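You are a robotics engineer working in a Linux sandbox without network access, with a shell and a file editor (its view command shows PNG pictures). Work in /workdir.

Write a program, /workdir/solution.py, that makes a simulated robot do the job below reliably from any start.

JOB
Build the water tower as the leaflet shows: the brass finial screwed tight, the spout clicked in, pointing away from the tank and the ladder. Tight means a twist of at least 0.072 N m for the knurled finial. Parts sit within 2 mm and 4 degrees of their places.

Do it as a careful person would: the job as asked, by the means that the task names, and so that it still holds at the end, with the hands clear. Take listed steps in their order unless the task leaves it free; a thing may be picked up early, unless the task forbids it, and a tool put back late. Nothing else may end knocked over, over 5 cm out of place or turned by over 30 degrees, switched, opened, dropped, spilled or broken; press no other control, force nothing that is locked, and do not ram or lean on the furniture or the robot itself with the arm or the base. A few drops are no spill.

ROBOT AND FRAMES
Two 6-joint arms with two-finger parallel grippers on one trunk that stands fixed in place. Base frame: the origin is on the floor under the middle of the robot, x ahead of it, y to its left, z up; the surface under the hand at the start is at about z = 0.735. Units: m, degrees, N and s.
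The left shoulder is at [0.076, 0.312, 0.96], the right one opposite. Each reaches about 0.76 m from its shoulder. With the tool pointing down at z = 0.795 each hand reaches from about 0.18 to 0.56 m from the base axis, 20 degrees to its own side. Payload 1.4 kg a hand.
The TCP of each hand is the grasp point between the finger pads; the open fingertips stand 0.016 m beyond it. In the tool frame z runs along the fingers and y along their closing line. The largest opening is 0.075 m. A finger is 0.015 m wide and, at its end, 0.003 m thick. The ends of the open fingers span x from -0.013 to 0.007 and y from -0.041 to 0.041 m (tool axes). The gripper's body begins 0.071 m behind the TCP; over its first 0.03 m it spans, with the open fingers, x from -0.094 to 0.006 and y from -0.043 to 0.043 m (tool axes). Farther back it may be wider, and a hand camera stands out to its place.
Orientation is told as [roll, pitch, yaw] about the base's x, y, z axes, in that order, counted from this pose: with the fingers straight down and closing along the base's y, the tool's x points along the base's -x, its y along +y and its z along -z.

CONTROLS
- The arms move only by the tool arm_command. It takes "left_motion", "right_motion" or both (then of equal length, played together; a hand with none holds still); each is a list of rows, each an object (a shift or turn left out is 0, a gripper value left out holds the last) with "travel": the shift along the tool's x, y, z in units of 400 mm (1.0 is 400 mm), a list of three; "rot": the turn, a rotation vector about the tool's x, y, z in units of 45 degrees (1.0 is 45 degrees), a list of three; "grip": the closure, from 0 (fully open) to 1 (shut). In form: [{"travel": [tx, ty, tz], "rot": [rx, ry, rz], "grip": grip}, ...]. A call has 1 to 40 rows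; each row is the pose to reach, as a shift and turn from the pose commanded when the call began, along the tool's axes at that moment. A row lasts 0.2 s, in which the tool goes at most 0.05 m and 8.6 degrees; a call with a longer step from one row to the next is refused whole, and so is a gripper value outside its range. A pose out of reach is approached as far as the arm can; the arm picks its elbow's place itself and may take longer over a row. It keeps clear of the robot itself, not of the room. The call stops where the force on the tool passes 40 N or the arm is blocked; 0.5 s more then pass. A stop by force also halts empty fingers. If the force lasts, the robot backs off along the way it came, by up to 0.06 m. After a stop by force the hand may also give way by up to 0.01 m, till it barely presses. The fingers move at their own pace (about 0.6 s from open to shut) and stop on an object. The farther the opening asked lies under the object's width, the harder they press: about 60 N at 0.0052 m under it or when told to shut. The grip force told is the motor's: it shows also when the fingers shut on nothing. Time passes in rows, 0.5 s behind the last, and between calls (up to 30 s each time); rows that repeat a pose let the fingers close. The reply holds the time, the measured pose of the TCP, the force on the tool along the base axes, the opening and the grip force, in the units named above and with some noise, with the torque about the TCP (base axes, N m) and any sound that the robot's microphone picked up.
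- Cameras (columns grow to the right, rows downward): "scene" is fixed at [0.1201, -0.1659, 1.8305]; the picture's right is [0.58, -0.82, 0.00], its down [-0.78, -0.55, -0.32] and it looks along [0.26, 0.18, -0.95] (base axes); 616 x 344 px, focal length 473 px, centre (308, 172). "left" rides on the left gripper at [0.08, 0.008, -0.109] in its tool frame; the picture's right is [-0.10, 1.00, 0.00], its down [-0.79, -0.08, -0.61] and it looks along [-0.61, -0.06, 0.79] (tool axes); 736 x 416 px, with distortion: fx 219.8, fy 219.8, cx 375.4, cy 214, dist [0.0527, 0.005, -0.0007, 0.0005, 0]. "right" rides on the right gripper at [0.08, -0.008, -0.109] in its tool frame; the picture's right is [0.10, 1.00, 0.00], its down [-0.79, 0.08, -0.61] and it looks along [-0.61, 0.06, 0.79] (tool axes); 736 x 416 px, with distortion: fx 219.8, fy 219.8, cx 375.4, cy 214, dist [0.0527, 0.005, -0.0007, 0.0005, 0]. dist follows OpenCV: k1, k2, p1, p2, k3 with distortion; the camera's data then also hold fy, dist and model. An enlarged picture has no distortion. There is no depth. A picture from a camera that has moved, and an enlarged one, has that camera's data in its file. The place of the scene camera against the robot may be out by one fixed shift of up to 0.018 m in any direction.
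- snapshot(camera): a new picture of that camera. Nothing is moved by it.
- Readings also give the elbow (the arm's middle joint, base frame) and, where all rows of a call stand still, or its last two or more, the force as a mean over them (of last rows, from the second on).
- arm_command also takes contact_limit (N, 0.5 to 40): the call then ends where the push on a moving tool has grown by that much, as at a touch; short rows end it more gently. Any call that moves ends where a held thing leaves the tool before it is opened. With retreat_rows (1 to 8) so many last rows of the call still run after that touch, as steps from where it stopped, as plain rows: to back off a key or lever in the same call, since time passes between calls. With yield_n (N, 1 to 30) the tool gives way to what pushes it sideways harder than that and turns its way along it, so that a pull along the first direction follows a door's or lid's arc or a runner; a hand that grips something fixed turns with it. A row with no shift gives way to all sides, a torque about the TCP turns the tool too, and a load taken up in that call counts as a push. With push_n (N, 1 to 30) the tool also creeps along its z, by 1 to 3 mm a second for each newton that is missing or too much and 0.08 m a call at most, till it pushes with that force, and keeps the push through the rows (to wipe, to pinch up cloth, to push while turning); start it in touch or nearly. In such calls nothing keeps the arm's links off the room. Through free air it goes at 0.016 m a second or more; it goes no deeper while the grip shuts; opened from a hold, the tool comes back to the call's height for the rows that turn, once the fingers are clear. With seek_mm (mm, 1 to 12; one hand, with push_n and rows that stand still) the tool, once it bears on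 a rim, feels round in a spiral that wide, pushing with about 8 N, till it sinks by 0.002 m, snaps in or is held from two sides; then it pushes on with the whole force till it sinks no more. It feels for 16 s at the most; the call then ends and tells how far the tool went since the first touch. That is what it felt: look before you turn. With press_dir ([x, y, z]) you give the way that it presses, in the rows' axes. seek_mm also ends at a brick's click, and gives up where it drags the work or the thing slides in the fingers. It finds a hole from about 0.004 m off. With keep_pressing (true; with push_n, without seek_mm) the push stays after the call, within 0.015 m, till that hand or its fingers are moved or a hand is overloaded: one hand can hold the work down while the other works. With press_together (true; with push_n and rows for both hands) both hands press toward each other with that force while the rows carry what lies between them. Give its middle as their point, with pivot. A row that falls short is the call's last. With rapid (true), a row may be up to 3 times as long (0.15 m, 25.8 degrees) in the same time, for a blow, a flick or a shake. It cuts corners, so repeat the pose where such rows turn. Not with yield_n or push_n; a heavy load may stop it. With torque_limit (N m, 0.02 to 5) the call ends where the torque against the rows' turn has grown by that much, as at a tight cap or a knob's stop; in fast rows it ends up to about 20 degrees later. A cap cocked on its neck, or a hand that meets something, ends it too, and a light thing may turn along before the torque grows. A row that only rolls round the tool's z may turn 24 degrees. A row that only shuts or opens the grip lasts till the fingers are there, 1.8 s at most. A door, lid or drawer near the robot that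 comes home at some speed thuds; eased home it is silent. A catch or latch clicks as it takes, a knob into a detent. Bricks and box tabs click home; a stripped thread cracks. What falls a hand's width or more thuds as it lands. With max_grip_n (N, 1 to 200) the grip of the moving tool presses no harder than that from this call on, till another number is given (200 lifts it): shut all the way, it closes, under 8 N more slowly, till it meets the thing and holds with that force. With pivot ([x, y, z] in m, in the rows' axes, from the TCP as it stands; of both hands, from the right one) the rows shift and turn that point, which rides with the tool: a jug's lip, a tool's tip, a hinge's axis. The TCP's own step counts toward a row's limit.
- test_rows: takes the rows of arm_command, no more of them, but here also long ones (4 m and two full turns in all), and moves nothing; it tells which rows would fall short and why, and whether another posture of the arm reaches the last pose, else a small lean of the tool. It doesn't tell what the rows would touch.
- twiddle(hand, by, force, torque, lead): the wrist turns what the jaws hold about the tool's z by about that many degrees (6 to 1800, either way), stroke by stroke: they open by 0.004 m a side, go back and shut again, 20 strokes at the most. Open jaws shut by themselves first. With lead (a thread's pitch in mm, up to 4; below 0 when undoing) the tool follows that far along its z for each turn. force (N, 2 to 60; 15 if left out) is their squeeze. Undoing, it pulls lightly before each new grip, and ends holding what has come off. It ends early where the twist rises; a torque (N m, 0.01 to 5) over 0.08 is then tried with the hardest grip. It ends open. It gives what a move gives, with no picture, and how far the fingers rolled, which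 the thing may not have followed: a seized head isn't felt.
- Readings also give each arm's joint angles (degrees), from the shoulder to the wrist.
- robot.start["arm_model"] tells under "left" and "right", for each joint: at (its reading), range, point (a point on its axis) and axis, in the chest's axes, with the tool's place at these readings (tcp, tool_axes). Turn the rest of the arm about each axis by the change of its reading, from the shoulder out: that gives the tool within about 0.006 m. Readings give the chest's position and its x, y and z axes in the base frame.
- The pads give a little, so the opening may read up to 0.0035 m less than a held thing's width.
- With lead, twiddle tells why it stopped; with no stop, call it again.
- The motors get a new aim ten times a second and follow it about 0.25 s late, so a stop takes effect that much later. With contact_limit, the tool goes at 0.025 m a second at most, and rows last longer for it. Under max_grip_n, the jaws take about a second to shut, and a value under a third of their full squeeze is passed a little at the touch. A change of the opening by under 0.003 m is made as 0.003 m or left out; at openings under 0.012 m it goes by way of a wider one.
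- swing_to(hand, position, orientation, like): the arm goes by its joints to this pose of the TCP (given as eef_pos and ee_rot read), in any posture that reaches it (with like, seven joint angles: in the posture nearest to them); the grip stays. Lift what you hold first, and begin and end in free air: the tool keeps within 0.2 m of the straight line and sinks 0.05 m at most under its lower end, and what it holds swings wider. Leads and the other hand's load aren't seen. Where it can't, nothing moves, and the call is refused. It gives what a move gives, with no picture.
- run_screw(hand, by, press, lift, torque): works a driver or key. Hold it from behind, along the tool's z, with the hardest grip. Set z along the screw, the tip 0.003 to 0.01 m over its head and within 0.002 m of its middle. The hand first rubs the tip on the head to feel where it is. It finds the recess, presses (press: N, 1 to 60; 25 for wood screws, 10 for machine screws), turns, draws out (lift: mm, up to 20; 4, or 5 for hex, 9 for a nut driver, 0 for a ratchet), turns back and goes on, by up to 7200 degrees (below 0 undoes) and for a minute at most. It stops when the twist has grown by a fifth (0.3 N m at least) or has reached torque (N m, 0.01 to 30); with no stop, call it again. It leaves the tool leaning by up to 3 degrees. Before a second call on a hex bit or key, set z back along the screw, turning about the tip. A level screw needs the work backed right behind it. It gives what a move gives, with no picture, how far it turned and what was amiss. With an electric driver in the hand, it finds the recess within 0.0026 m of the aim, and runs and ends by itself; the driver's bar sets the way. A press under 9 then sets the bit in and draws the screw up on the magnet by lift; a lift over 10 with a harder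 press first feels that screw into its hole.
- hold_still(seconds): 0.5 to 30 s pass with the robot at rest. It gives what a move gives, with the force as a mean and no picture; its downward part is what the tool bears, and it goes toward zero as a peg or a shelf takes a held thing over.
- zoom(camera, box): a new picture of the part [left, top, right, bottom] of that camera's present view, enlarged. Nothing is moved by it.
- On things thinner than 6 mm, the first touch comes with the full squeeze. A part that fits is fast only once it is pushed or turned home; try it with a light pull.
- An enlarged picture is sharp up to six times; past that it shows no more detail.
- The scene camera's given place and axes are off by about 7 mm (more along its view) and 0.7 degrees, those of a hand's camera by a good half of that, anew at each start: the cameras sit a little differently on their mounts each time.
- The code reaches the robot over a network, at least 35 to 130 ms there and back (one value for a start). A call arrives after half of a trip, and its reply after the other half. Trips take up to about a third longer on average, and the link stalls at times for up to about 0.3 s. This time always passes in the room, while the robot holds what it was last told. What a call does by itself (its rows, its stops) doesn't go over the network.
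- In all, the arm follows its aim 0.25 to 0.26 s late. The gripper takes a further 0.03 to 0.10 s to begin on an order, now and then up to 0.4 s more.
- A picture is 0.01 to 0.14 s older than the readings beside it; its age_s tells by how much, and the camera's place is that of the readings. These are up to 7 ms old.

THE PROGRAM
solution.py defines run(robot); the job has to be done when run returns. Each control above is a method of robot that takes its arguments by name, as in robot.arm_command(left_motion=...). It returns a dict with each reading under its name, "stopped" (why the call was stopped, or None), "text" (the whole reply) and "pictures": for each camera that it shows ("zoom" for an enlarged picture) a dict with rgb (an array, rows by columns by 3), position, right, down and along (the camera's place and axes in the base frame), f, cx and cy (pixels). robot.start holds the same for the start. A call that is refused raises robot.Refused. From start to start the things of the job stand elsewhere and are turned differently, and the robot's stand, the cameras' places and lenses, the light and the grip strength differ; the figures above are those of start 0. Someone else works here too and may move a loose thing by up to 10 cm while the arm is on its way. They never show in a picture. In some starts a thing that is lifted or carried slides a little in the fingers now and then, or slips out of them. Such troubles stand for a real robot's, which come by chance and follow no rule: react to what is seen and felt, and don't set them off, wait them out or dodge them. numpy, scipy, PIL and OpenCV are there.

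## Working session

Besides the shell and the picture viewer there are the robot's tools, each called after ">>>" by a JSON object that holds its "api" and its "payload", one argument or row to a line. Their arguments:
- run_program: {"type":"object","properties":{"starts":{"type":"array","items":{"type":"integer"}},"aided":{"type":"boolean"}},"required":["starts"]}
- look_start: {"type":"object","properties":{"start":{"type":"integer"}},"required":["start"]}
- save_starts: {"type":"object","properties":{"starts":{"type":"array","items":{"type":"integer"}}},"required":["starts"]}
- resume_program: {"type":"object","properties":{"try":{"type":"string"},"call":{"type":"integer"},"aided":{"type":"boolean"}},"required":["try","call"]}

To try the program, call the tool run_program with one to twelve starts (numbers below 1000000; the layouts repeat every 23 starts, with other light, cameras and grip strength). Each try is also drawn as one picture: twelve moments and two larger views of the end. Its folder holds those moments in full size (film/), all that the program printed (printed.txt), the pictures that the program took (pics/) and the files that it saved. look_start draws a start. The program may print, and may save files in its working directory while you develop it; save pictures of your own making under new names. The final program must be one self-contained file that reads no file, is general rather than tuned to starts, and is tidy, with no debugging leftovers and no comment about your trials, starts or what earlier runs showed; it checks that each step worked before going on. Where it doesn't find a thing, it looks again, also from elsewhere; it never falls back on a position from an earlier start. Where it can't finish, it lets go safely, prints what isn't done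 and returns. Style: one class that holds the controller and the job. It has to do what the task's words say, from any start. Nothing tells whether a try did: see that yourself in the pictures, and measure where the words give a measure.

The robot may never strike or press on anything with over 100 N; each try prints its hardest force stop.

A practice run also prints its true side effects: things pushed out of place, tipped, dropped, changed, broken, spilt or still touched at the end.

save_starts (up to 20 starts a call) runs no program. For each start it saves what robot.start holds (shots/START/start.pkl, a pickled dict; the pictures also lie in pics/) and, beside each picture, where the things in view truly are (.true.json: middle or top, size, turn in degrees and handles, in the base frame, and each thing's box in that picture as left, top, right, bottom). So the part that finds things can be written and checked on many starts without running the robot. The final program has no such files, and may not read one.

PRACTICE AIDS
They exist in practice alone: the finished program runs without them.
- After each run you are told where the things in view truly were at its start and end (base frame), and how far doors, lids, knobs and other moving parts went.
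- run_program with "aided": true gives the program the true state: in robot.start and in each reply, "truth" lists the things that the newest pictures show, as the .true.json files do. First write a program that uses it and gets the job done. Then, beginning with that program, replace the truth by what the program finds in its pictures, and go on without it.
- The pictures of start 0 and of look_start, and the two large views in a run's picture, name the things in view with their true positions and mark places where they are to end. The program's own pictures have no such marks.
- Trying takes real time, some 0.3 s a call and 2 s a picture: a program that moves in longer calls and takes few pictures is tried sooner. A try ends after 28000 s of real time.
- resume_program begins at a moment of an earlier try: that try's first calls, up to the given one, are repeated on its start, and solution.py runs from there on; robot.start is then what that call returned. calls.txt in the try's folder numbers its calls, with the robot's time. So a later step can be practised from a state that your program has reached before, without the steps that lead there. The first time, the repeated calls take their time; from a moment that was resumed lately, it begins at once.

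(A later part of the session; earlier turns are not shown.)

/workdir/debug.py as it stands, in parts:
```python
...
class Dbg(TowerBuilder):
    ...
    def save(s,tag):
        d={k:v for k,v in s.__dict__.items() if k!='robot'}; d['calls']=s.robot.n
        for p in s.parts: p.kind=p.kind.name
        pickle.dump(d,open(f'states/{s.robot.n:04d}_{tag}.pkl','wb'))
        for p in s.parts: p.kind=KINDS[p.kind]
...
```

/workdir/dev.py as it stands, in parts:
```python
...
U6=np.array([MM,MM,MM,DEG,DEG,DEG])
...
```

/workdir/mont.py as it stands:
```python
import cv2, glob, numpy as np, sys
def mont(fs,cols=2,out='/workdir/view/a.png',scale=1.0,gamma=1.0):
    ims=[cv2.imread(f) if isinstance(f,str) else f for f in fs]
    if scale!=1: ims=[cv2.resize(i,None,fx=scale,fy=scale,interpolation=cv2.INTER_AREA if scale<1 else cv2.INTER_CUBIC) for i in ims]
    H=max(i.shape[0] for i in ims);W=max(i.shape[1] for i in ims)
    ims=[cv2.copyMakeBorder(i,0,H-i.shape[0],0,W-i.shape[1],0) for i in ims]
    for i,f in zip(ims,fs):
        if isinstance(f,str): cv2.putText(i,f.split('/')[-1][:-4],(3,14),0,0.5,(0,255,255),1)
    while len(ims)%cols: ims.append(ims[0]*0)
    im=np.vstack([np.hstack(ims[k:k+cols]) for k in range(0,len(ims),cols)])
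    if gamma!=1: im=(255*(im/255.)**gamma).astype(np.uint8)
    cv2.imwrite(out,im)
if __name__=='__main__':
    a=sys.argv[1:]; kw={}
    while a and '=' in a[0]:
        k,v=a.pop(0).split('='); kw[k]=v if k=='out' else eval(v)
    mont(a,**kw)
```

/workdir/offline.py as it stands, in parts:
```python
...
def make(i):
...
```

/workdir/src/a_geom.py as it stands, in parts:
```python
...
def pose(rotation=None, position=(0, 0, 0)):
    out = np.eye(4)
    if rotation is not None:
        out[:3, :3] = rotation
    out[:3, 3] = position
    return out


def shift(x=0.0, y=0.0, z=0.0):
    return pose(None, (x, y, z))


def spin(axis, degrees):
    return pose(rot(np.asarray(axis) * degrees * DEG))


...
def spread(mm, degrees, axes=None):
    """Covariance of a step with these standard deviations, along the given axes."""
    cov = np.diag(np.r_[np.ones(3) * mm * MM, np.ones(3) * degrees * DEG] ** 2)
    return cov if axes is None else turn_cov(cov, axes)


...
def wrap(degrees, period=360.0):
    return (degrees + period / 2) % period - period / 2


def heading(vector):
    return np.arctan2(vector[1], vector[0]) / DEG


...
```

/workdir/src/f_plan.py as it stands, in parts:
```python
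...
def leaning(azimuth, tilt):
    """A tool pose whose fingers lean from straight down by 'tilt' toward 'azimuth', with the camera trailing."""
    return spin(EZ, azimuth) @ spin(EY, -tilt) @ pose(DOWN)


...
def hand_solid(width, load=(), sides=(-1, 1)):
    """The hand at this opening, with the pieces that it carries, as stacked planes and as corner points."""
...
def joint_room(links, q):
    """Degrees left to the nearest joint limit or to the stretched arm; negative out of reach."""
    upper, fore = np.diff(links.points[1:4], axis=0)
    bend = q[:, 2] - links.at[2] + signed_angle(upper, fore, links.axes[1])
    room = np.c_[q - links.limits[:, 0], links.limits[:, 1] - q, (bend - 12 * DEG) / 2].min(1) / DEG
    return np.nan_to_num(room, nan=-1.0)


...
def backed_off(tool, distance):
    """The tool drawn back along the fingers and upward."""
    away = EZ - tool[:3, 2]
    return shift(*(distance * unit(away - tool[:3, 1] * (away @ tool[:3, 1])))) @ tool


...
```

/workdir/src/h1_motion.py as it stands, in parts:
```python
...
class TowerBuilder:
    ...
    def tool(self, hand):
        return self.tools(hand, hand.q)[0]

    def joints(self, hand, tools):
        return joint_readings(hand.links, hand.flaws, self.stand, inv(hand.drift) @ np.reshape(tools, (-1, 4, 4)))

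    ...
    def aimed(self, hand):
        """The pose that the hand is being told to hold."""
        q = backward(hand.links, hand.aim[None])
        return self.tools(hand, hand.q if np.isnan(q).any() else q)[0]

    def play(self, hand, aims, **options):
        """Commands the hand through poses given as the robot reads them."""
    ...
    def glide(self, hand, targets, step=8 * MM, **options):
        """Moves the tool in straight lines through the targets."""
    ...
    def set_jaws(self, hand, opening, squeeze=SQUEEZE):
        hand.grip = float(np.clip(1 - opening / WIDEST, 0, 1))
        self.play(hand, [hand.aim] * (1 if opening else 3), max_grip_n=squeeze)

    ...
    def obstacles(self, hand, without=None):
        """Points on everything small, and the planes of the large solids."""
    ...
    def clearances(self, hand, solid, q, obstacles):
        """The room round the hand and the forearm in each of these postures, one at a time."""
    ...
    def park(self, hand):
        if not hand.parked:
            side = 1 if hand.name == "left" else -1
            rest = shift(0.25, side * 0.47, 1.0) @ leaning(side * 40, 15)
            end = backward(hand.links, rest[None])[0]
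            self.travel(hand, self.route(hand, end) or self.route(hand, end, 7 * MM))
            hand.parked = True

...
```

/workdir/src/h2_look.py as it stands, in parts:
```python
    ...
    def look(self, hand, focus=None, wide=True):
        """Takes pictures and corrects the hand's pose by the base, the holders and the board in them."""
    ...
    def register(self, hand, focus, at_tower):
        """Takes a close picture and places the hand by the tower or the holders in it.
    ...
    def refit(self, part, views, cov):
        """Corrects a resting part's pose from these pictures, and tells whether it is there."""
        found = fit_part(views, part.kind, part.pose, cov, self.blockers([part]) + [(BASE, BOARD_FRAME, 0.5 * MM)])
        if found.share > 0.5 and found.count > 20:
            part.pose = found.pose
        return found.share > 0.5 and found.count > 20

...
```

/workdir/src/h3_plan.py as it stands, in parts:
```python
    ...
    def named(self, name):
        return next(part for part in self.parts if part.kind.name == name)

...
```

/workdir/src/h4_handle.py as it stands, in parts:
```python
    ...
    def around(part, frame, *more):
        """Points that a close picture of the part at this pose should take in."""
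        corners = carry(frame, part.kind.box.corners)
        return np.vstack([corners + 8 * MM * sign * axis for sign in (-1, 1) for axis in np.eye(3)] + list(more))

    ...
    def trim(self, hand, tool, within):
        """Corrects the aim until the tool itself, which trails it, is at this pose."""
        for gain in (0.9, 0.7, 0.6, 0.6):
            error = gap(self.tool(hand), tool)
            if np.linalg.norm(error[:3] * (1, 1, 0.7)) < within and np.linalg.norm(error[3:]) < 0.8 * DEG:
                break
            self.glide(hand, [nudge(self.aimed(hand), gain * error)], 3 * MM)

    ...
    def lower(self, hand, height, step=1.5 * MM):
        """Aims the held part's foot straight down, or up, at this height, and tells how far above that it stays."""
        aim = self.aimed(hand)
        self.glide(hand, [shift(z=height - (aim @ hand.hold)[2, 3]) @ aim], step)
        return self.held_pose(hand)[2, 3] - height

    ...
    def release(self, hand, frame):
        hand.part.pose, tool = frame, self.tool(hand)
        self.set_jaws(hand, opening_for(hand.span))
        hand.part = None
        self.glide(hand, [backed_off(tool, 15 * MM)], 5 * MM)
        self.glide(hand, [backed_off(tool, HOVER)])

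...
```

```bash
cd /workdir && cat > t24.py <<'EOF'
from offline import *
b=make(0)
for p in b.parts[:8]: p.pose=p.seat
for O in [(0.415,-0.12),(0.415,-0.02),(0.465,-0.07),(0.515,-0.12),(0.515,-0.02)]:
    b.stand=shift(-O[0],-O[1],-0.744); print(O)
    for h in b.hands.values():
        s=''
        for tilt in (-20,-10,0,10,20,30,40,60,80):
            az=np.arange(-200,201,5)
            T=np.array([shift(z=.157)@leaning(a,tilt)@shift(0.001,0,-0.0107) for a in az])
            q=b.joints(h,T); ok=joint_room(h.links,q)>4
            ob=b.obstacles(None,b.named('finial'))
            idx=np.flatnonzero(ok); ok[idx]=np.array(list(b.clearances(h,hand_solid(.022),q[idx],ob)))>0.001 if len(idx) else []
            best=(0,0,0);st=None
            for i in range(len(az)):
                if ok[i] and st is not None and np.abs(q[i]-q[i-1]).max()<0.5: pass
                else: st=i if ok[i] else None
                if st is not None and az[i]-az[st]>best[0]: best=(az[i]-az[st],st,i)
            if best[0]:
                seg=q[best[1]:best[2]+1]
                s+=f" t{tilt}:{az[best[1]]}..{az[best[2]]}"
        print('  ',h.name,s)
print((h.links.limits/DEG).round())
EOF
python3 t24.py; python3 mont.py cols=2 $(ls runs/016_start8/fits/*.jpg | tail -4)
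```

```text
(0.415, -0.12)
   right  t-20:95..150 t-10:-95..-20 t0:-90..145 t10:-85..140 t20:-80..135 t30:-75..130 t40:-70..120 t60:-55..110 t80:-35..85
   left  t30:-95..-5 t40:-110..10 t60:-120..20 t80:-115..15
(0.415, -0.02)
   right  t-20:-85..-50 t-10:-80..-40 t0:-80..-15 t10:-75..150 t20:-60..135 t30:-55..130 t40:-50..125 t60:-40..120 t80:-25..100
   left  t-20:-165..-135 t-10:-160..-135 t0:-160..-130 t10:-130..45 t20:-130..45 t30:-125..40 t40:-125..40 t60:-120..35 t80:-105..20
(0.465, -0.07)
   right  t-20:-90..-60 t-10:-90..-55 t0:-85..-45 t10:-80..140 t20:-60..120 t30:-60..115 t40:-55..115 t60:-50..110 t80:-35..90
   left  t30:-90..5 t40:-105..20 t60:-110..25 t80:-105..25
(0.515, -0.12)
   right  t-20:-100..-75 t-10:-95..-75 t0:125..140 t10:-40..85 t20:-60..100 t30:-60..100 t40:-60..100 t60:-55..100 t80:-40..85
   left  t40:-65..-20 t60:-95..10 t80:-105..20
(0.515, -0.02)
   right  t-20:-90..-85 t20:20..45 t30:-25..90 t40:-35..100 t60:-40..105 t80:-35..95
   left  t30:-75..5 t40:-90..20 t60:-100..30 t80:-100..30
[[-148.  173.]
 [ -88.  118.]
 [   2.  175.]
 [ -88.   88.]
 [   2.  178.]
 [-118.  118.]]
```

View /workdir/view/a.png

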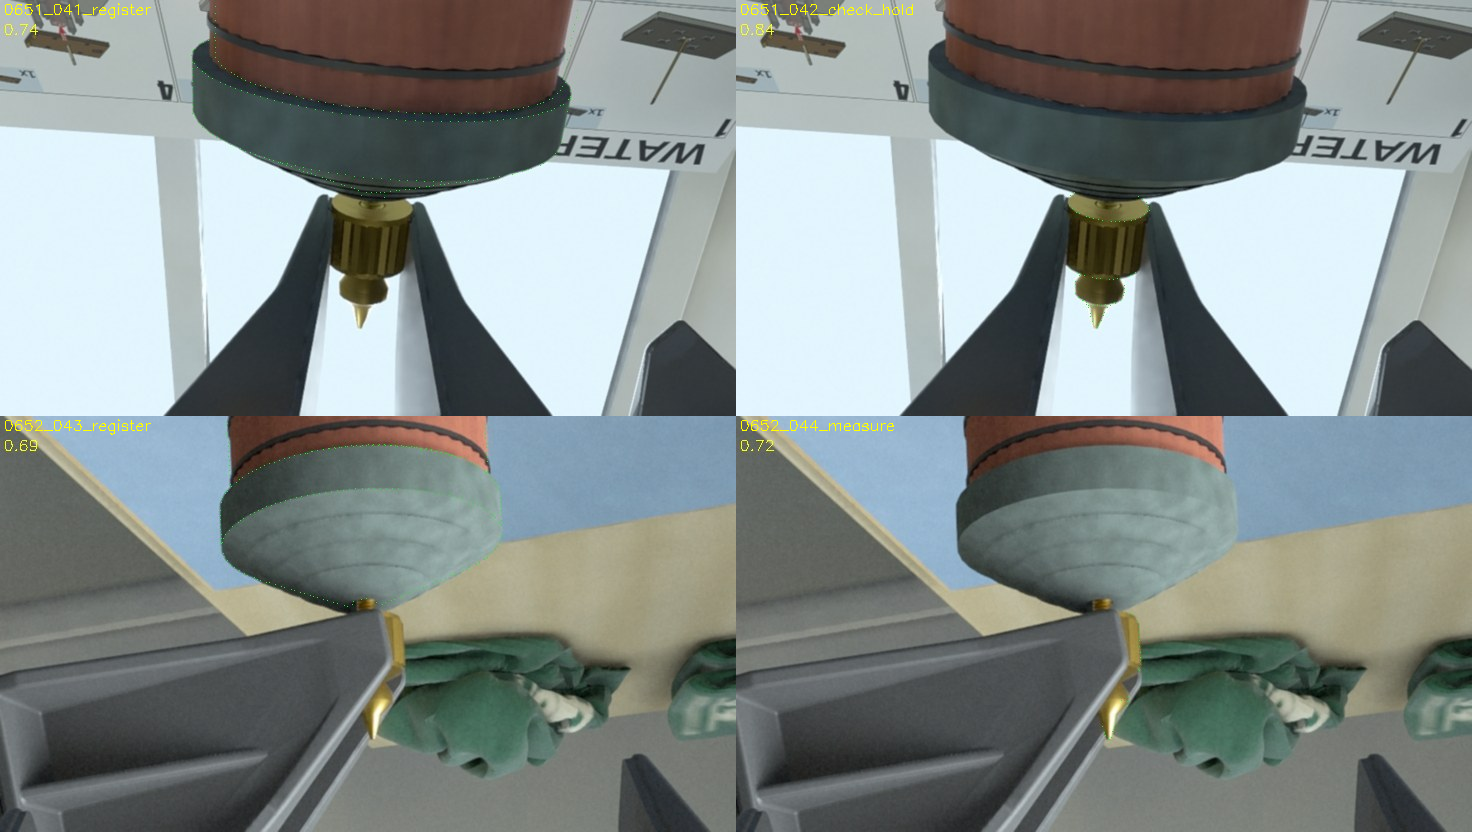

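```bash
cd /workdir && ls runs/016_start8/states | tail -3 && cp runs/016_start8/states/0652_end.pkl resume.pkl && cat > exp3.py <<'EOF'
from debug import *
def fin(b):
    t=[x for x in getattr(b.robot,'truth',[]) if 'finial' in x['name']]
    return t and (t[0]['centre'],t[0]['yaw'],t[0]['tilt'])
class Exp(Dbg):
    def seen(s,h,tag):
        p=s.named('finial'); f=s.around(p,p.pose,s.around(s.named('roof'),s.named('roof').pose))
        v=[s.register(h,f,True)[0]]
        ok=s.refit(p,v,spread((0.7,0.7,1.5),(1,1,0.1))); print(tag,ok,f'z{p.pose[2,3]/MM:.2f}',fin(s))
    def swing(s,h,g,a0,a1,n=1):
        out=[]
        for k in range(n):
            b0,b1=a0+(a1-a0)*k/n,a0+(a1-a0)*(k+1)/n
            s.glide(h,[spin(EZ,a)@g for a in np.linspace(b0,b1,int(abs(b1-b0)/3.9)+2)[1:]])
            out.append((gap(spin(EZ,b1)@g,s.tool(h))/U6).round(1))
        return out
EOF
cat > solution.py <<'EOF'
import sys; sys.path.insert(0,'/workdir')
from exp3 import *
def run(robot):
    b=Exp(robot); h=b.hands['right']; p=b.named('finial')
    try:
        b.lower(h,0.152)
        b.swing(h,b.aimed(h),0,-28)
        b.release(h,shift(z=0.1537)); b.seen(h,'released'); b.park(b.hands['left'])
        G=lambda: shift(z=p.pose[2,3]+0.007)@leaning(0,40)@shift(0.001,0,-0.0115)
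        b.go(h,backed_off(spin(EZ,90)@G(),HOVER)); b.look(h,BASE.corners); b.seen(h,'hover')
        b.glide(h,[spin(EZ,90)@G()],5*MM); b.seen(h,'at'); b.trim(h,spin(EZ,90)@G(),0.6*MM)
        print('dry',*b.swing(h,G(),90,-30,4)); b.seen(h,'end'); print('back',*b.swing(h,G(),-30,90,4)); b.seen(h,'start')
        b.save('ready')
        for k in range(4):
            b.trim(h,spin(EZ,90)@G(),0.6*MM)
            b.set_jaws(h,0,8); w=h.width
            print(f'w{w/MM:.1f}',*b.swing(h,G(),90,-30,4 if k==0 else 1),h.force,h.torque)
            b.set_jaws(h,0.023); b.swing(h,G(),-30,90); b.seen(h,k)
    except Exception: traceback.print_exc(limit=-3,file=sys.stdout)
    b.save('end')
EOF
```

```text
0640_hover.pkl
0652_down.pkl
0652_end.pkl
```

>>> {"api": "resume_program", "payload": {
  "try": "016_start8",
  "call": 652,
  "aided": true
}}

```text
start 8: the program ran to its end; ended at 1020 s after 57 calls; force stops 0; side effects: none; picture: runs/017_start8/film.png
truly, at the start (base frame, m): boarded pipe shaft middle [0.383, 0.153, 0.775], turned 89.0 degrees; timber leg middle [0.49, 0.27, 0.778], turned -90.0 degrees; timber leg middle [0.49, 0.225, 0.778], turned -90.0 degrees; timber leg middle [0.49, 0.18, 0.778], turned -90.0 degrees; timber leg middle [0.49, 0.135, 0.778], turned -90.0 degrees; plank deck middle [0.342, -0.183, 0.751], turned 51.0 degrees; stave tank middle [0.341, -0.35, 0.769], turned 3.0 degrees; conical roof middle [0.581, -0.291, 0.754], turned 116.0 degrees; ladder middle [0.41, 0.28, 0.79], turned -90.0 degrees; knurled finial middle [0.583, -0.165, 0.751], turned 69.0 degrees; filler spout middle [0.332, -0.014, 0.75], turned 127.0 degrees; tower base middle [0.465, -0.02, 0.822], turned -90.0 degrees; green club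 t-shirt middle [0.433, -0.68, 0.765], its own corners (two of the hem, then the upper outer ends) [[0.356, -0.659, 0.737], [0.422, -0.709, 0.74], [0.421, -0.766, 0.736], [0.378, -0.591, 0.736]], the middle of its top edge [0.532, -0.705, 0.744], 18% lying open; blue project board middle [0.56, -0.02, 0.742], turned -90.0 degrees
truly, at the end (base frame, m): boarded pipe shaft middle [0.467, -0.019, 0.787], turned -3.0 degrees; timber leg middle [0.444, -0.041, 0.788], turned -92.0 degrees; timber leg middle [0.447, 0.005, 0.79], turned -92.0 degrees; timber leg middle [0.488, 0.003, 0.792], turned 177.0 degrees; plank deck middle [0.465, -0.02, 0.825], turned -93.0 degrees; stave tank middle [0.463, -0.021, 0.852], turned -30.0 degrees; conical roof middle [0.462, -0.022, 0.887], turned 130.0 degrees; ladder middle [0.41, 0.28, 0.79], turned -90.0 degrees; knurled finial middle [0.461, -0.022, 0.912], turned 36.0 degrees; filler spout middle [0.333, -0.014, 0.75], turned 127.0 degrees; tower base middle [0.465, -0.02, 0.826], turned -92.0 degrees; blue project board middle [0.56, -0.02, 0.742], turned -90.0 degrees; water tower leaflet middle [0.717, -0.02, 0.877], turned -90.0 degrees; blue lead middle [0.59, 0.521, 0.737]
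released True z153.74 ([0.462, -0.022, 0.913], 129.0, 3)
hover True z152.67 ([0.462, -0.022, 0.913], 129.0, 3)
at True z153.12 ([0.462, -0.022, 0.913], 129.0, 3)
dry [-0.1 -0.5 -1.9 -0.   0.1  0.2] [-0.  -1.2 -1.8  0.1  0.2  0.4] [ 0.5  0.5  1.2  0.3 -0.3  0.4] [-0.2  0.4  0.6  0.4 -0.2  0.5]
end True z153.51 ([0.462, -0.022, 0.913], 129.0, 3)
back [ 0.2 -0.7 -2.2 -0.2 -0.2 -0.5] [-0.8  0.2 -1.7  0.   0.1 -0.5] [ 1.6  1.   1.6  0.4 -0.4 -0.3] [ 1.7  0.2  0.4  0.3 -0.2 -0.2]
start True z153.47 ([0.462, -0.022, 0.913], 129.0, 3)
w14.4 [-0.3  1.  -0.6  0.6  0.   0.8] [ 0.2  0.2 -0.8  0.1  0.1  0.8] [-1.   0.1 -0.8  0.3  0.3  0.6] [-1.4  0.5 -0.9  0.4  0.5  0.7] [-4.7 -7.4  0.4] [ 0.04 -0.04  0.07]
0 True z153.02 ([0.462, -0.022, 0.913], 11.0, 3)
w14.4 [-2.3  1.1 -0.6  0.6  0.3  0.6] [-4.7 -6.   0.1] [ 0.03 -0.1  -0.03]
1 True z152.68 ([0.461, -0.022, 0.913], -98.0, 3)
w14.4 [-0.7  2.  -1.3  0.5  0.6  0.7] [-4.3 -6.   0.3] [0.06 0.02 0.06]
2 True z152.57 ([0.461, -0.022, 0.913], 142.0, 3)
w14.6 [-2.4  2.5 -1.1  0.6  0.6  0.6] [-4.3 -6.4 -0.3] [0.07 0.01 0.08]
3 True z152.23 ([0.461, -0.022, 0.912], 36.0, 3)
```

```bash
cd /workdir && ls runs/017_start8/states | tail -3 && cp runs/017_start8/states/0709_end.pkl resume.pkl && cat >> exp3.py <<'EOF'
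    def stroke(s,h,g,squeeze,a0=90,a1=-30,**opt):
        s.trim(h,spin(EZ,a0)@g,0.6*MM); s.set_jaws(h,0,squeeze); t0=h.torque; r=''
        try: s.glide(h,[spin(EZ,a)@g for a in np.linspace(a0,a1,int(abs(a1-a0)/3.9)+2)[1:]],**opt)
        except RuntimeError as e: r=str(e)[28:110]
        a=heading(np.cross(s.tool(h)[:3,1],EZ)); t1=h.torque; f=s.robot.last[h.name+'_grip_force']
        s.set_jaws(h,0.023); s.swing(h,g,a,a0)
        return f'sq{squeeze}/{f} to{a:.0f} tz {t0[2]:.2f}>{t1[2]:.2f} {r}'
EOF
cat > solution.py <<'EOF'
import sys; sys.path.insert(0,'/workdir')
from exp3 import *
def run(robot):
    b=Exp(robot); h=b.hands['right']; p=b.named('finial')
    try:
        G=lambda: shift(z=p.pose[2,3]+0.007)@leaning(0,40)@shift(0.001,0,-0.0115)
        last=None; still=0
        for k in range(24):
            r=b.stroke(h,G(),6,**({'torque_limit':0.03} if k%2 else {})); b.seen(h,r)
            y=fin(b)[1]; still+= last is not None and abs(wrap(y-last))<30; last=y
            if still==3: break
    except Exception: traceback.print_exc(limit=-3,file=sys.stdout)
    b.save('end')
EOF
```

```text
0678_ready.pkl
0709_end.pkl
```

>>> {"api": "resume_program", "payload": {
  "try": "017_start8",
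  "call": 709,
  "aided": true
}}

```text
start 8: the program ran to its end; ended at 1376 s after 143 calls; force stops 0; side effects: none; picture: runs/018_start8/film.png
truly, at the start (base frame, m): boarded pipe shaft middle [0.383, 0.153, 0.775], turned 89.0 degrees; timber leg middle [0.49, 0.27, 0.778], turned -90.0 degrees; timber leg middle [0.49, 0.225, 0.778], turned -90.0 degrees; timber leg middle [0.49, 0.18, 0.778], turned -90.0 degrees; timber leg middle [0.49, 0.135, 0.778], turned -90.0 degrees; plank deck middle [0.342, -0.183, 0.751], turned 51.0 degrees; stave tank middle [0.341, -0.35, 0.769], turned 3.0 degrees; conical roof middle [0.581, -0.291, 0.754], turned 116.0 degrees; ladder middle [0.41, 0.28, 0.79], turned -90.0 degrees; knurled finial middle [0.583, -0.165, 0.751], turned 69.0 degrees; filler spout middle [0.332, -0.014, 0.75], turned 127.0 degrees; tower base middle [0.465, -0.02, 0.822], turned -90.0 degrees; green club t-shirt middle [0.433, -0.68, 0.765], its own corners (two of the hem, then the upper outer ends) [[0.356, -0.659, 0.737], [0.422, -0.709, 0.74], [0.421, -0.766, 0.736], [0.378, -0.591, 0.736]], the middle of its top edge [0.532, -0.705, 0.744], 18% lying open; blue project board middle [0.56, -0.02, 0.742], turned -90.0 degrees
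truly, at the end (base frame, m): boarded pipe shaft middle [0.47, -0.018, 0.787], turned -2.0 degrees; timber leg middle [0.45, 0.006, 0.79], turned -92.0 degrees; timber leg middle [0.492, 0.005, 0.792], turned 178.0 degrees; plank deck middle [0.468, -0.018, 0.825], turned -92.0 degrees; stave tank middle [0.467, -0.019, 0.852], turned -30.0 degrees; conical roof middle [0.465, -0.02, 0.887], turned 162.0 degrees; ladder middle [0.411, 0.28, 0.79], turned -90.0 degrees; knurled finial middle [0.464, -0.021, 0.909], turned 154.0 degrees; filler spout middle [0.333, -0.014, 0.75], turned 127.0 degrees; tower base middle [0.468, -0.019, 0.826], turned -92.0 degrees; blue project board middle [0.561, -0.02, 0.742], turned -90.0 degrees; water tower leaflet middle [0.717, -0.02, 0.877], turned -90.0 degrees; blue lead middle [0.59, 0.521, 0.737]
sq6/8.6 to-29 tz 0.03>0.05  True z151.95 ([0.461, -0.022, 0.912], -86.0, 3)
sq6/2.5 to-29 tz -0.01>0.03  True z151.81 ([0.461, -0.022, 0.912], 172.0, 3)
sq6/7.3 to-29 tz 0.00>0.09  True z151.73 ([0.462, -0.022, 0.912], 51.0, 3)
sq6/6.0 to-29 tz 0.01>0.06  True z151.57 ([0.462, -0.022, 0.912], -55.0, 3)
sq6/8.4 to-29 tz 0.00>0.03  True z151.13 ([0.462, -0.023, 0.911], -176.0, 3)
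sq6/2.6 to-29 tz -0.06>0.04  True z151.06 ([0.462, -0.023, 0.911], 83.0, 3)
sq6/7.3 to-29 tz 0.00>0.05  True z150.75 ([0.462, -0.022, 0.911], -38.0, 3)
sq6/5.5 to-29 tz -0.03>0.06  True z150.58 ([0.462, -0.022, 0.911], -143.0, 3)
sq6/5.1 to-30 tz 0.04>0.04  True z150.47 ([0.462, -0.022, 0.91], 98.0, 3)
sq6/7.4 to65 tz -0.01>0.00 stopped in row 9 (right hand): the torque grew by the amount asked; the commanded  True z150.31 ([0.462, -0.022, 0.91], 75.0, 3)
sq6/6.4 to-29 tz 0.05>0.05  True z150.01 ([0.462, -0.022, 0.91], -47.0, 3)
sq6/7.1 to70 tz -0.01>-0.08 stopped in row 7 (right hand): the torque grew by the amount asked; the commanded  True z150.01 ([0.462, -0.022, 0.91], -67.0, 3)
sq6/7.1 to-29 tz 0.04>0.07  True z149.75 ([0.463, -0.022, 0.91], 172.0, 3)
sq6/6.8 to-29 tz -0.01>0.05  True z149.56 ([0.463, -0.022, 0.91], 51.0, 3)
sq6/4.7 to-29 tz -0.02>0.07  True z149.20 ([0.465, -0.021, 0.91], -47.0, 3)
sq6/3.2 to-29 tz -0.03>0.08  True z149.12 ([0.465, -0.021, 0.909], -143.0, 3)
sq6/5.5 to-29 tz 0.03>0.04  True z149.04 ([0.464, -0.021, 0.909], 159.0, 3)
sq6/7.1 to84 tz 0.04>-0.02 stopped in row 3 (right hand): the torque grew by the amount asked; the commanded  True z148.98 ([0.464, -0.021, 0.909], 154.0, 3)
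```

```bash
cd /workdir && ls runs/018_start8/states | tail -3 && cp runs/018_start8/states/0852_end.pkl resume.pkl && cat >> exp3.py <<'EOF'
    def tz(s,h):
        r=[s.robot.hold_still(seconds=0.5) for _ in range(3)]
        return np.round([x[h.name+'_wrist_torque'][2] for x in r],2)
    def stroke2(s,h,g,squeeze,a0=60,a1=30):
        s.trim(h,spin(EZ,a0)@g,0.6*MM)
        if squeeze: h.grip=1.0; s.play(h,[h.aim]*7,max_grip_n=squeeze)
        s.glide(h,[spin(EZ,a)@g for a in np.linspace(a0,a1,int(abs(a1-a0)/2.0)+2)[1:]])
        a=heading(np.cross(s.tool(h)[:3,1],EZ)); t1=s.tz(h); f=s.robot.last[h.name+'_grip_force']; F=s.robot.last[h.name+'_wrist_force']
        s.set_jaws(h,0.023); s.swing(h,g,a,a0)
        return f'sq{squeeze}/{f} to{a:.2f} tz {t1} F{F}'
EOF
cat > solution.py <<'EOF'
import sys; sys.path.insert(0,'/workdir')
from exp3 import *
def run(robot):
    b=Exp(robot); h=b.hands['right']; p=b.named('finial')
    try:
        G=lambda: shift(z=p.pose[2,3]+0.007)@leaning(0,40)@shift(0.001,0,-0.0115)
        b.swing(h,G(),90,60); b.seen(h,'')
        for sq in (0,0,6,6,10,10,15,15,22,22,30,30,45,45,60,60):
            r=b.stroke2(h,G(),sq); b.seen(h,r)
            print([t['yaw'] for t in b.robot.truth if t['name'] in('tower base','conical roof')])
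        print(b.robot.hold_still(seconds=1)['text'])
    except Exception: traceback.print_exc(limit=-3,file=sys.stdout)
    b.save('end')
EOF
```

```text
0852_end.pkl
```

>>> {"api": "resume_program", "payload": {
  "try": "018_start8",
  "call": 852,
  "aided": true
}}

```text
start 8: the program ran to its end; ended at 1636 s after 186 calls; force stops 0; side effects: none; picture: runs/019_start8/film.png
truly, at the start (base frame, m): boarded pipe shaft middle [0.383, 0.153, 0.775], turned 89.0 degrees; timber leg middle [0.49, 0.27, 0.778], turned -90.0 degrees; timber leg middle [0.49, 0.225, 0.778], turned -90.0 degrees; timber leg middle [0.49, 0.18, 0.778], turned -90.0 degrees; timber leg middle [0.49, 0.135, 0.778], turned -90.0 degrees; plank deck middle [0.342, -0.183, 0.751], turned 51.0 degrees; stave tank middle [0.341, -0.35, 0.769], turned 3.0 degrees; conical roof middle [0.581, -0.291, 0.754], turned 116.0 degrees; ladder middle [0.41, 0.28, 0.79], turned -90.0 degrees; knurled finial middle [0.583, -0.165, 0.751], turned 69.0 degrees; filler spout middle [0.332, -0.014, 0.75], turned 127.0 degrees; tower base middle [0.465, -0.02, 0.822], turned -90.0 degrees; green club t-shirt middle [0.433, -0.68, 0.765], its own corners (two of the hem, then the upper outer ends) [[0.356, -0.659, 0.737], [0.422, -0.709, 0.74], [0.421, -0.766, 0.736], [0.378, -0.591, 0.736]], the middle of its top edge [0.532, -0.705, 0.744], 18% lying open; blue project board middle [0.56, -0.02, 0.742], turned -90.0 degrees
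truly, at the end (base frame, m): timber leg middle [0.447, -0.038, 0.789], turned -98.0 degrees; timber leg middle [0.454, 0.008, 0.79], turned -98.0 degrees; plank deck middle [0.47, -0.019, 0.825], turned -100.0 degrees; stave tank middle [0.468, -0.019, 0.852], turned -39.0 degrees; conical roof middle [0.467, -0.02, 0.887], turned 152.0 degrees; ladder middle [0.411, 0.28, 0.79], turned -90.0 degrees; knurled finial middle [0.466, -0.022, 0.909], turned 25.0 degrees; filler spout middle [0.333, -0.014, 0.75], turned 127.0 degrees; tower base middle [0.469, -0.019, 0.826], turned -98.0 degrees; blue project board middle [0.561, -0.02, 0.742], turned -90.0 degrees; water tower leaflet middle [0.717, -0.02, 0.877], turned -90.0 degrees; blue lead middle [0.59, 0.521, 0.737]
-0.021, 0.909], 154.0, 3)
[162.0, -92.0]
sq6/5.6 to31.27 tz [0.09 0.1  0.08] F[-2.2, -1.6, 0.0] True z148.96 ([0.464, -0.021, 0.909], 154.0, 3)
[162.0, -92.0]
sq6/7.7 to31.22 tz [0.12 0.13 0.08] F[-0.9, -2.2, 0.3] True z148.70 ([0.464, -0.022, 0.909], 152.0, 3)
[162.0, -92.0]
sq10/9.8 to31.64 tz [0.07 0.14 0.11] F[-1.5, -2.4, -1.1] True z148.68 ([0.463, -0.022, 0.909], 147.0, 3)
[161.0, -93.0]
sq10/8.5 to31.28 tz [0.08 0.14 0.09] F[-1.3, -1.6, -0.5] True z148.83 ([0.462, -0.023, 0.909], 144.0, 3)
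[160.0, -94.0]
sq15/9.5 to31.29 tz [0.06 0.1  0.1 ] F[-2.1, -1.8, -0.7] True z148.79 ([0.462, -0.023, 0.909], 142.0, 3)
[160.0, -94.0]
sq15/11.5 to31.12 tz [0.07 0.13 0.06] F[-0.2, -0.6, 0.9] True z148.90 ([0.462, -0.023, 0.909], 139.0, 3)
[160.0, -94.0]
sq22/18.1 to31.28 tz [0.09 0.05 0.08] F[-2.9, -1.9, 0.6] True z148.91 ([0.462, -0.023, 0.909], 126.0, 3)
[159.0, -94.0]
sq22/18.1 to31.52 tz [0.15 0.13 0.15] F[-1.7, -2.3, 0.9] True z148.99 ([0.462, -0.023, 0.909], 99.0, 3)
[159.0, -94.0]
sq30/27.9 to31.89 tz [0.16 0.15 0.14] F[0.3, -0.3, 0.4] True z148.92 ([0.462, -0.023, 0.909], 96.0, 3)
[158.0, -94.0]
sq30/28.9 to31.37 tz [0.11 0.13 0.14] F[-1.7, -2.3, -0.3] True z148.86 ([0.462, -0.023, 0.909], 94.0, 3)
[158.0, -94.0]
sq45/44.9 to31.81 tz [0.12 0.09 0.12] F[-2.5, -1.4, -0.1] True z148.98 ([0.463, -0.023, 0.909], 66.0, 3)
[156.0, -96.0]
sq45/35.8 to31.54 tz [0.19 0.2  0.15] F[-2.1, -2.3, -0.5] True z148.81 ([0.464, -0.022, 0.909], 53.0, 3)
[154.0, -96.0]
sq60/58.7 to32.21 tz [0.32 0.21 0.19] F[-1.6, -2.8, 1.3] True z148.85 ([0.464, -0.022, 0.909], 50.0, 3)
[154.0, -97.0]
sq60/59.2 to32.13 tz [0.19 0.18 0.14] F[-2.4, -1.0, -1.5] True z148.86 ([0.466, -0.022, 0.909], 25.0, 3)
[152.0, -98.0]
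clock: 1636.1
left_eef_pos: [0.2517, 0.47, 0.9996]
left_ee_rot: [-0.1, -14.8, 39.9]
left_wrist_force: [0.5, 0.0, 0.7]
left_mean force: [0.06, 0.18, -0.03]
left_wrist_torque: [-0.03, -0.04, -0.01]
left_gripper_width: 0.075
left_grip_force: 0.0
left_joint angles: [-41.6, -7.4, 0.0, 106.3, 66.3, 89.5, -1.6]
left_elbow: [0.05, 0.2911, 1.2221]
right_eef_pos: [0.4571, -0.0227, 0.9209]
right_ee_rot: [2.3, -46.2, 49.4]
right_wrist_force: [-3.6, -1.8, -0.3]
right_mean force: [-3.61, -1.63, -0.44]
right_wrist_torque: [0.04, -0.05, -0.06]
right_gripper_width: 0.0236
right_grip_force: 0.0
right_joint angles: [30.8, 20.4, 0.0, 103.5, 11.9, 74.5, -13.2]
right_elbow: [0.1561, -0.2432, 1.207]
chest position: [-0.0, -0.0, 0.9599]
chest axes: [[1.0, 0.0, 0.0], [0.0, 1.0, 0.0], [0.0, 0.0, 1.0]]
```

```bash
cd /workdir && head -6 runs/019_start8/printed.txt | cut -c1-200; python3 mont.py cols=2 $(ls runs/019_start8/fits/*refit.jpg | tail -2)
```

```text
 True z150.54 ([0.469, -0.018, 0.91], 154.0, 1)
sq0/0.1 to30.77 tz [0.04 0.04 0.02] F[-0.2, -1.2, -0.1] True z148.86 ([0.464, -0.021, 0.909], 154.0, 3)
[162.0, -92.0]
sq0/0.2 to30.69 tz [0.08 0.08 0.05] F[-0.7, -1.7, 0.1] True z148.96 ([0.464, -0.021, 0.909], 154.0, 3)
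[162.0, -92.0]
sq6/5.6 to31.27 tz [0.09 0.1  0.08] F[-2.2, -1.6, 0.0] True z148.96 ([0.464, -0.021, 0.909], 154.0, 3)
```

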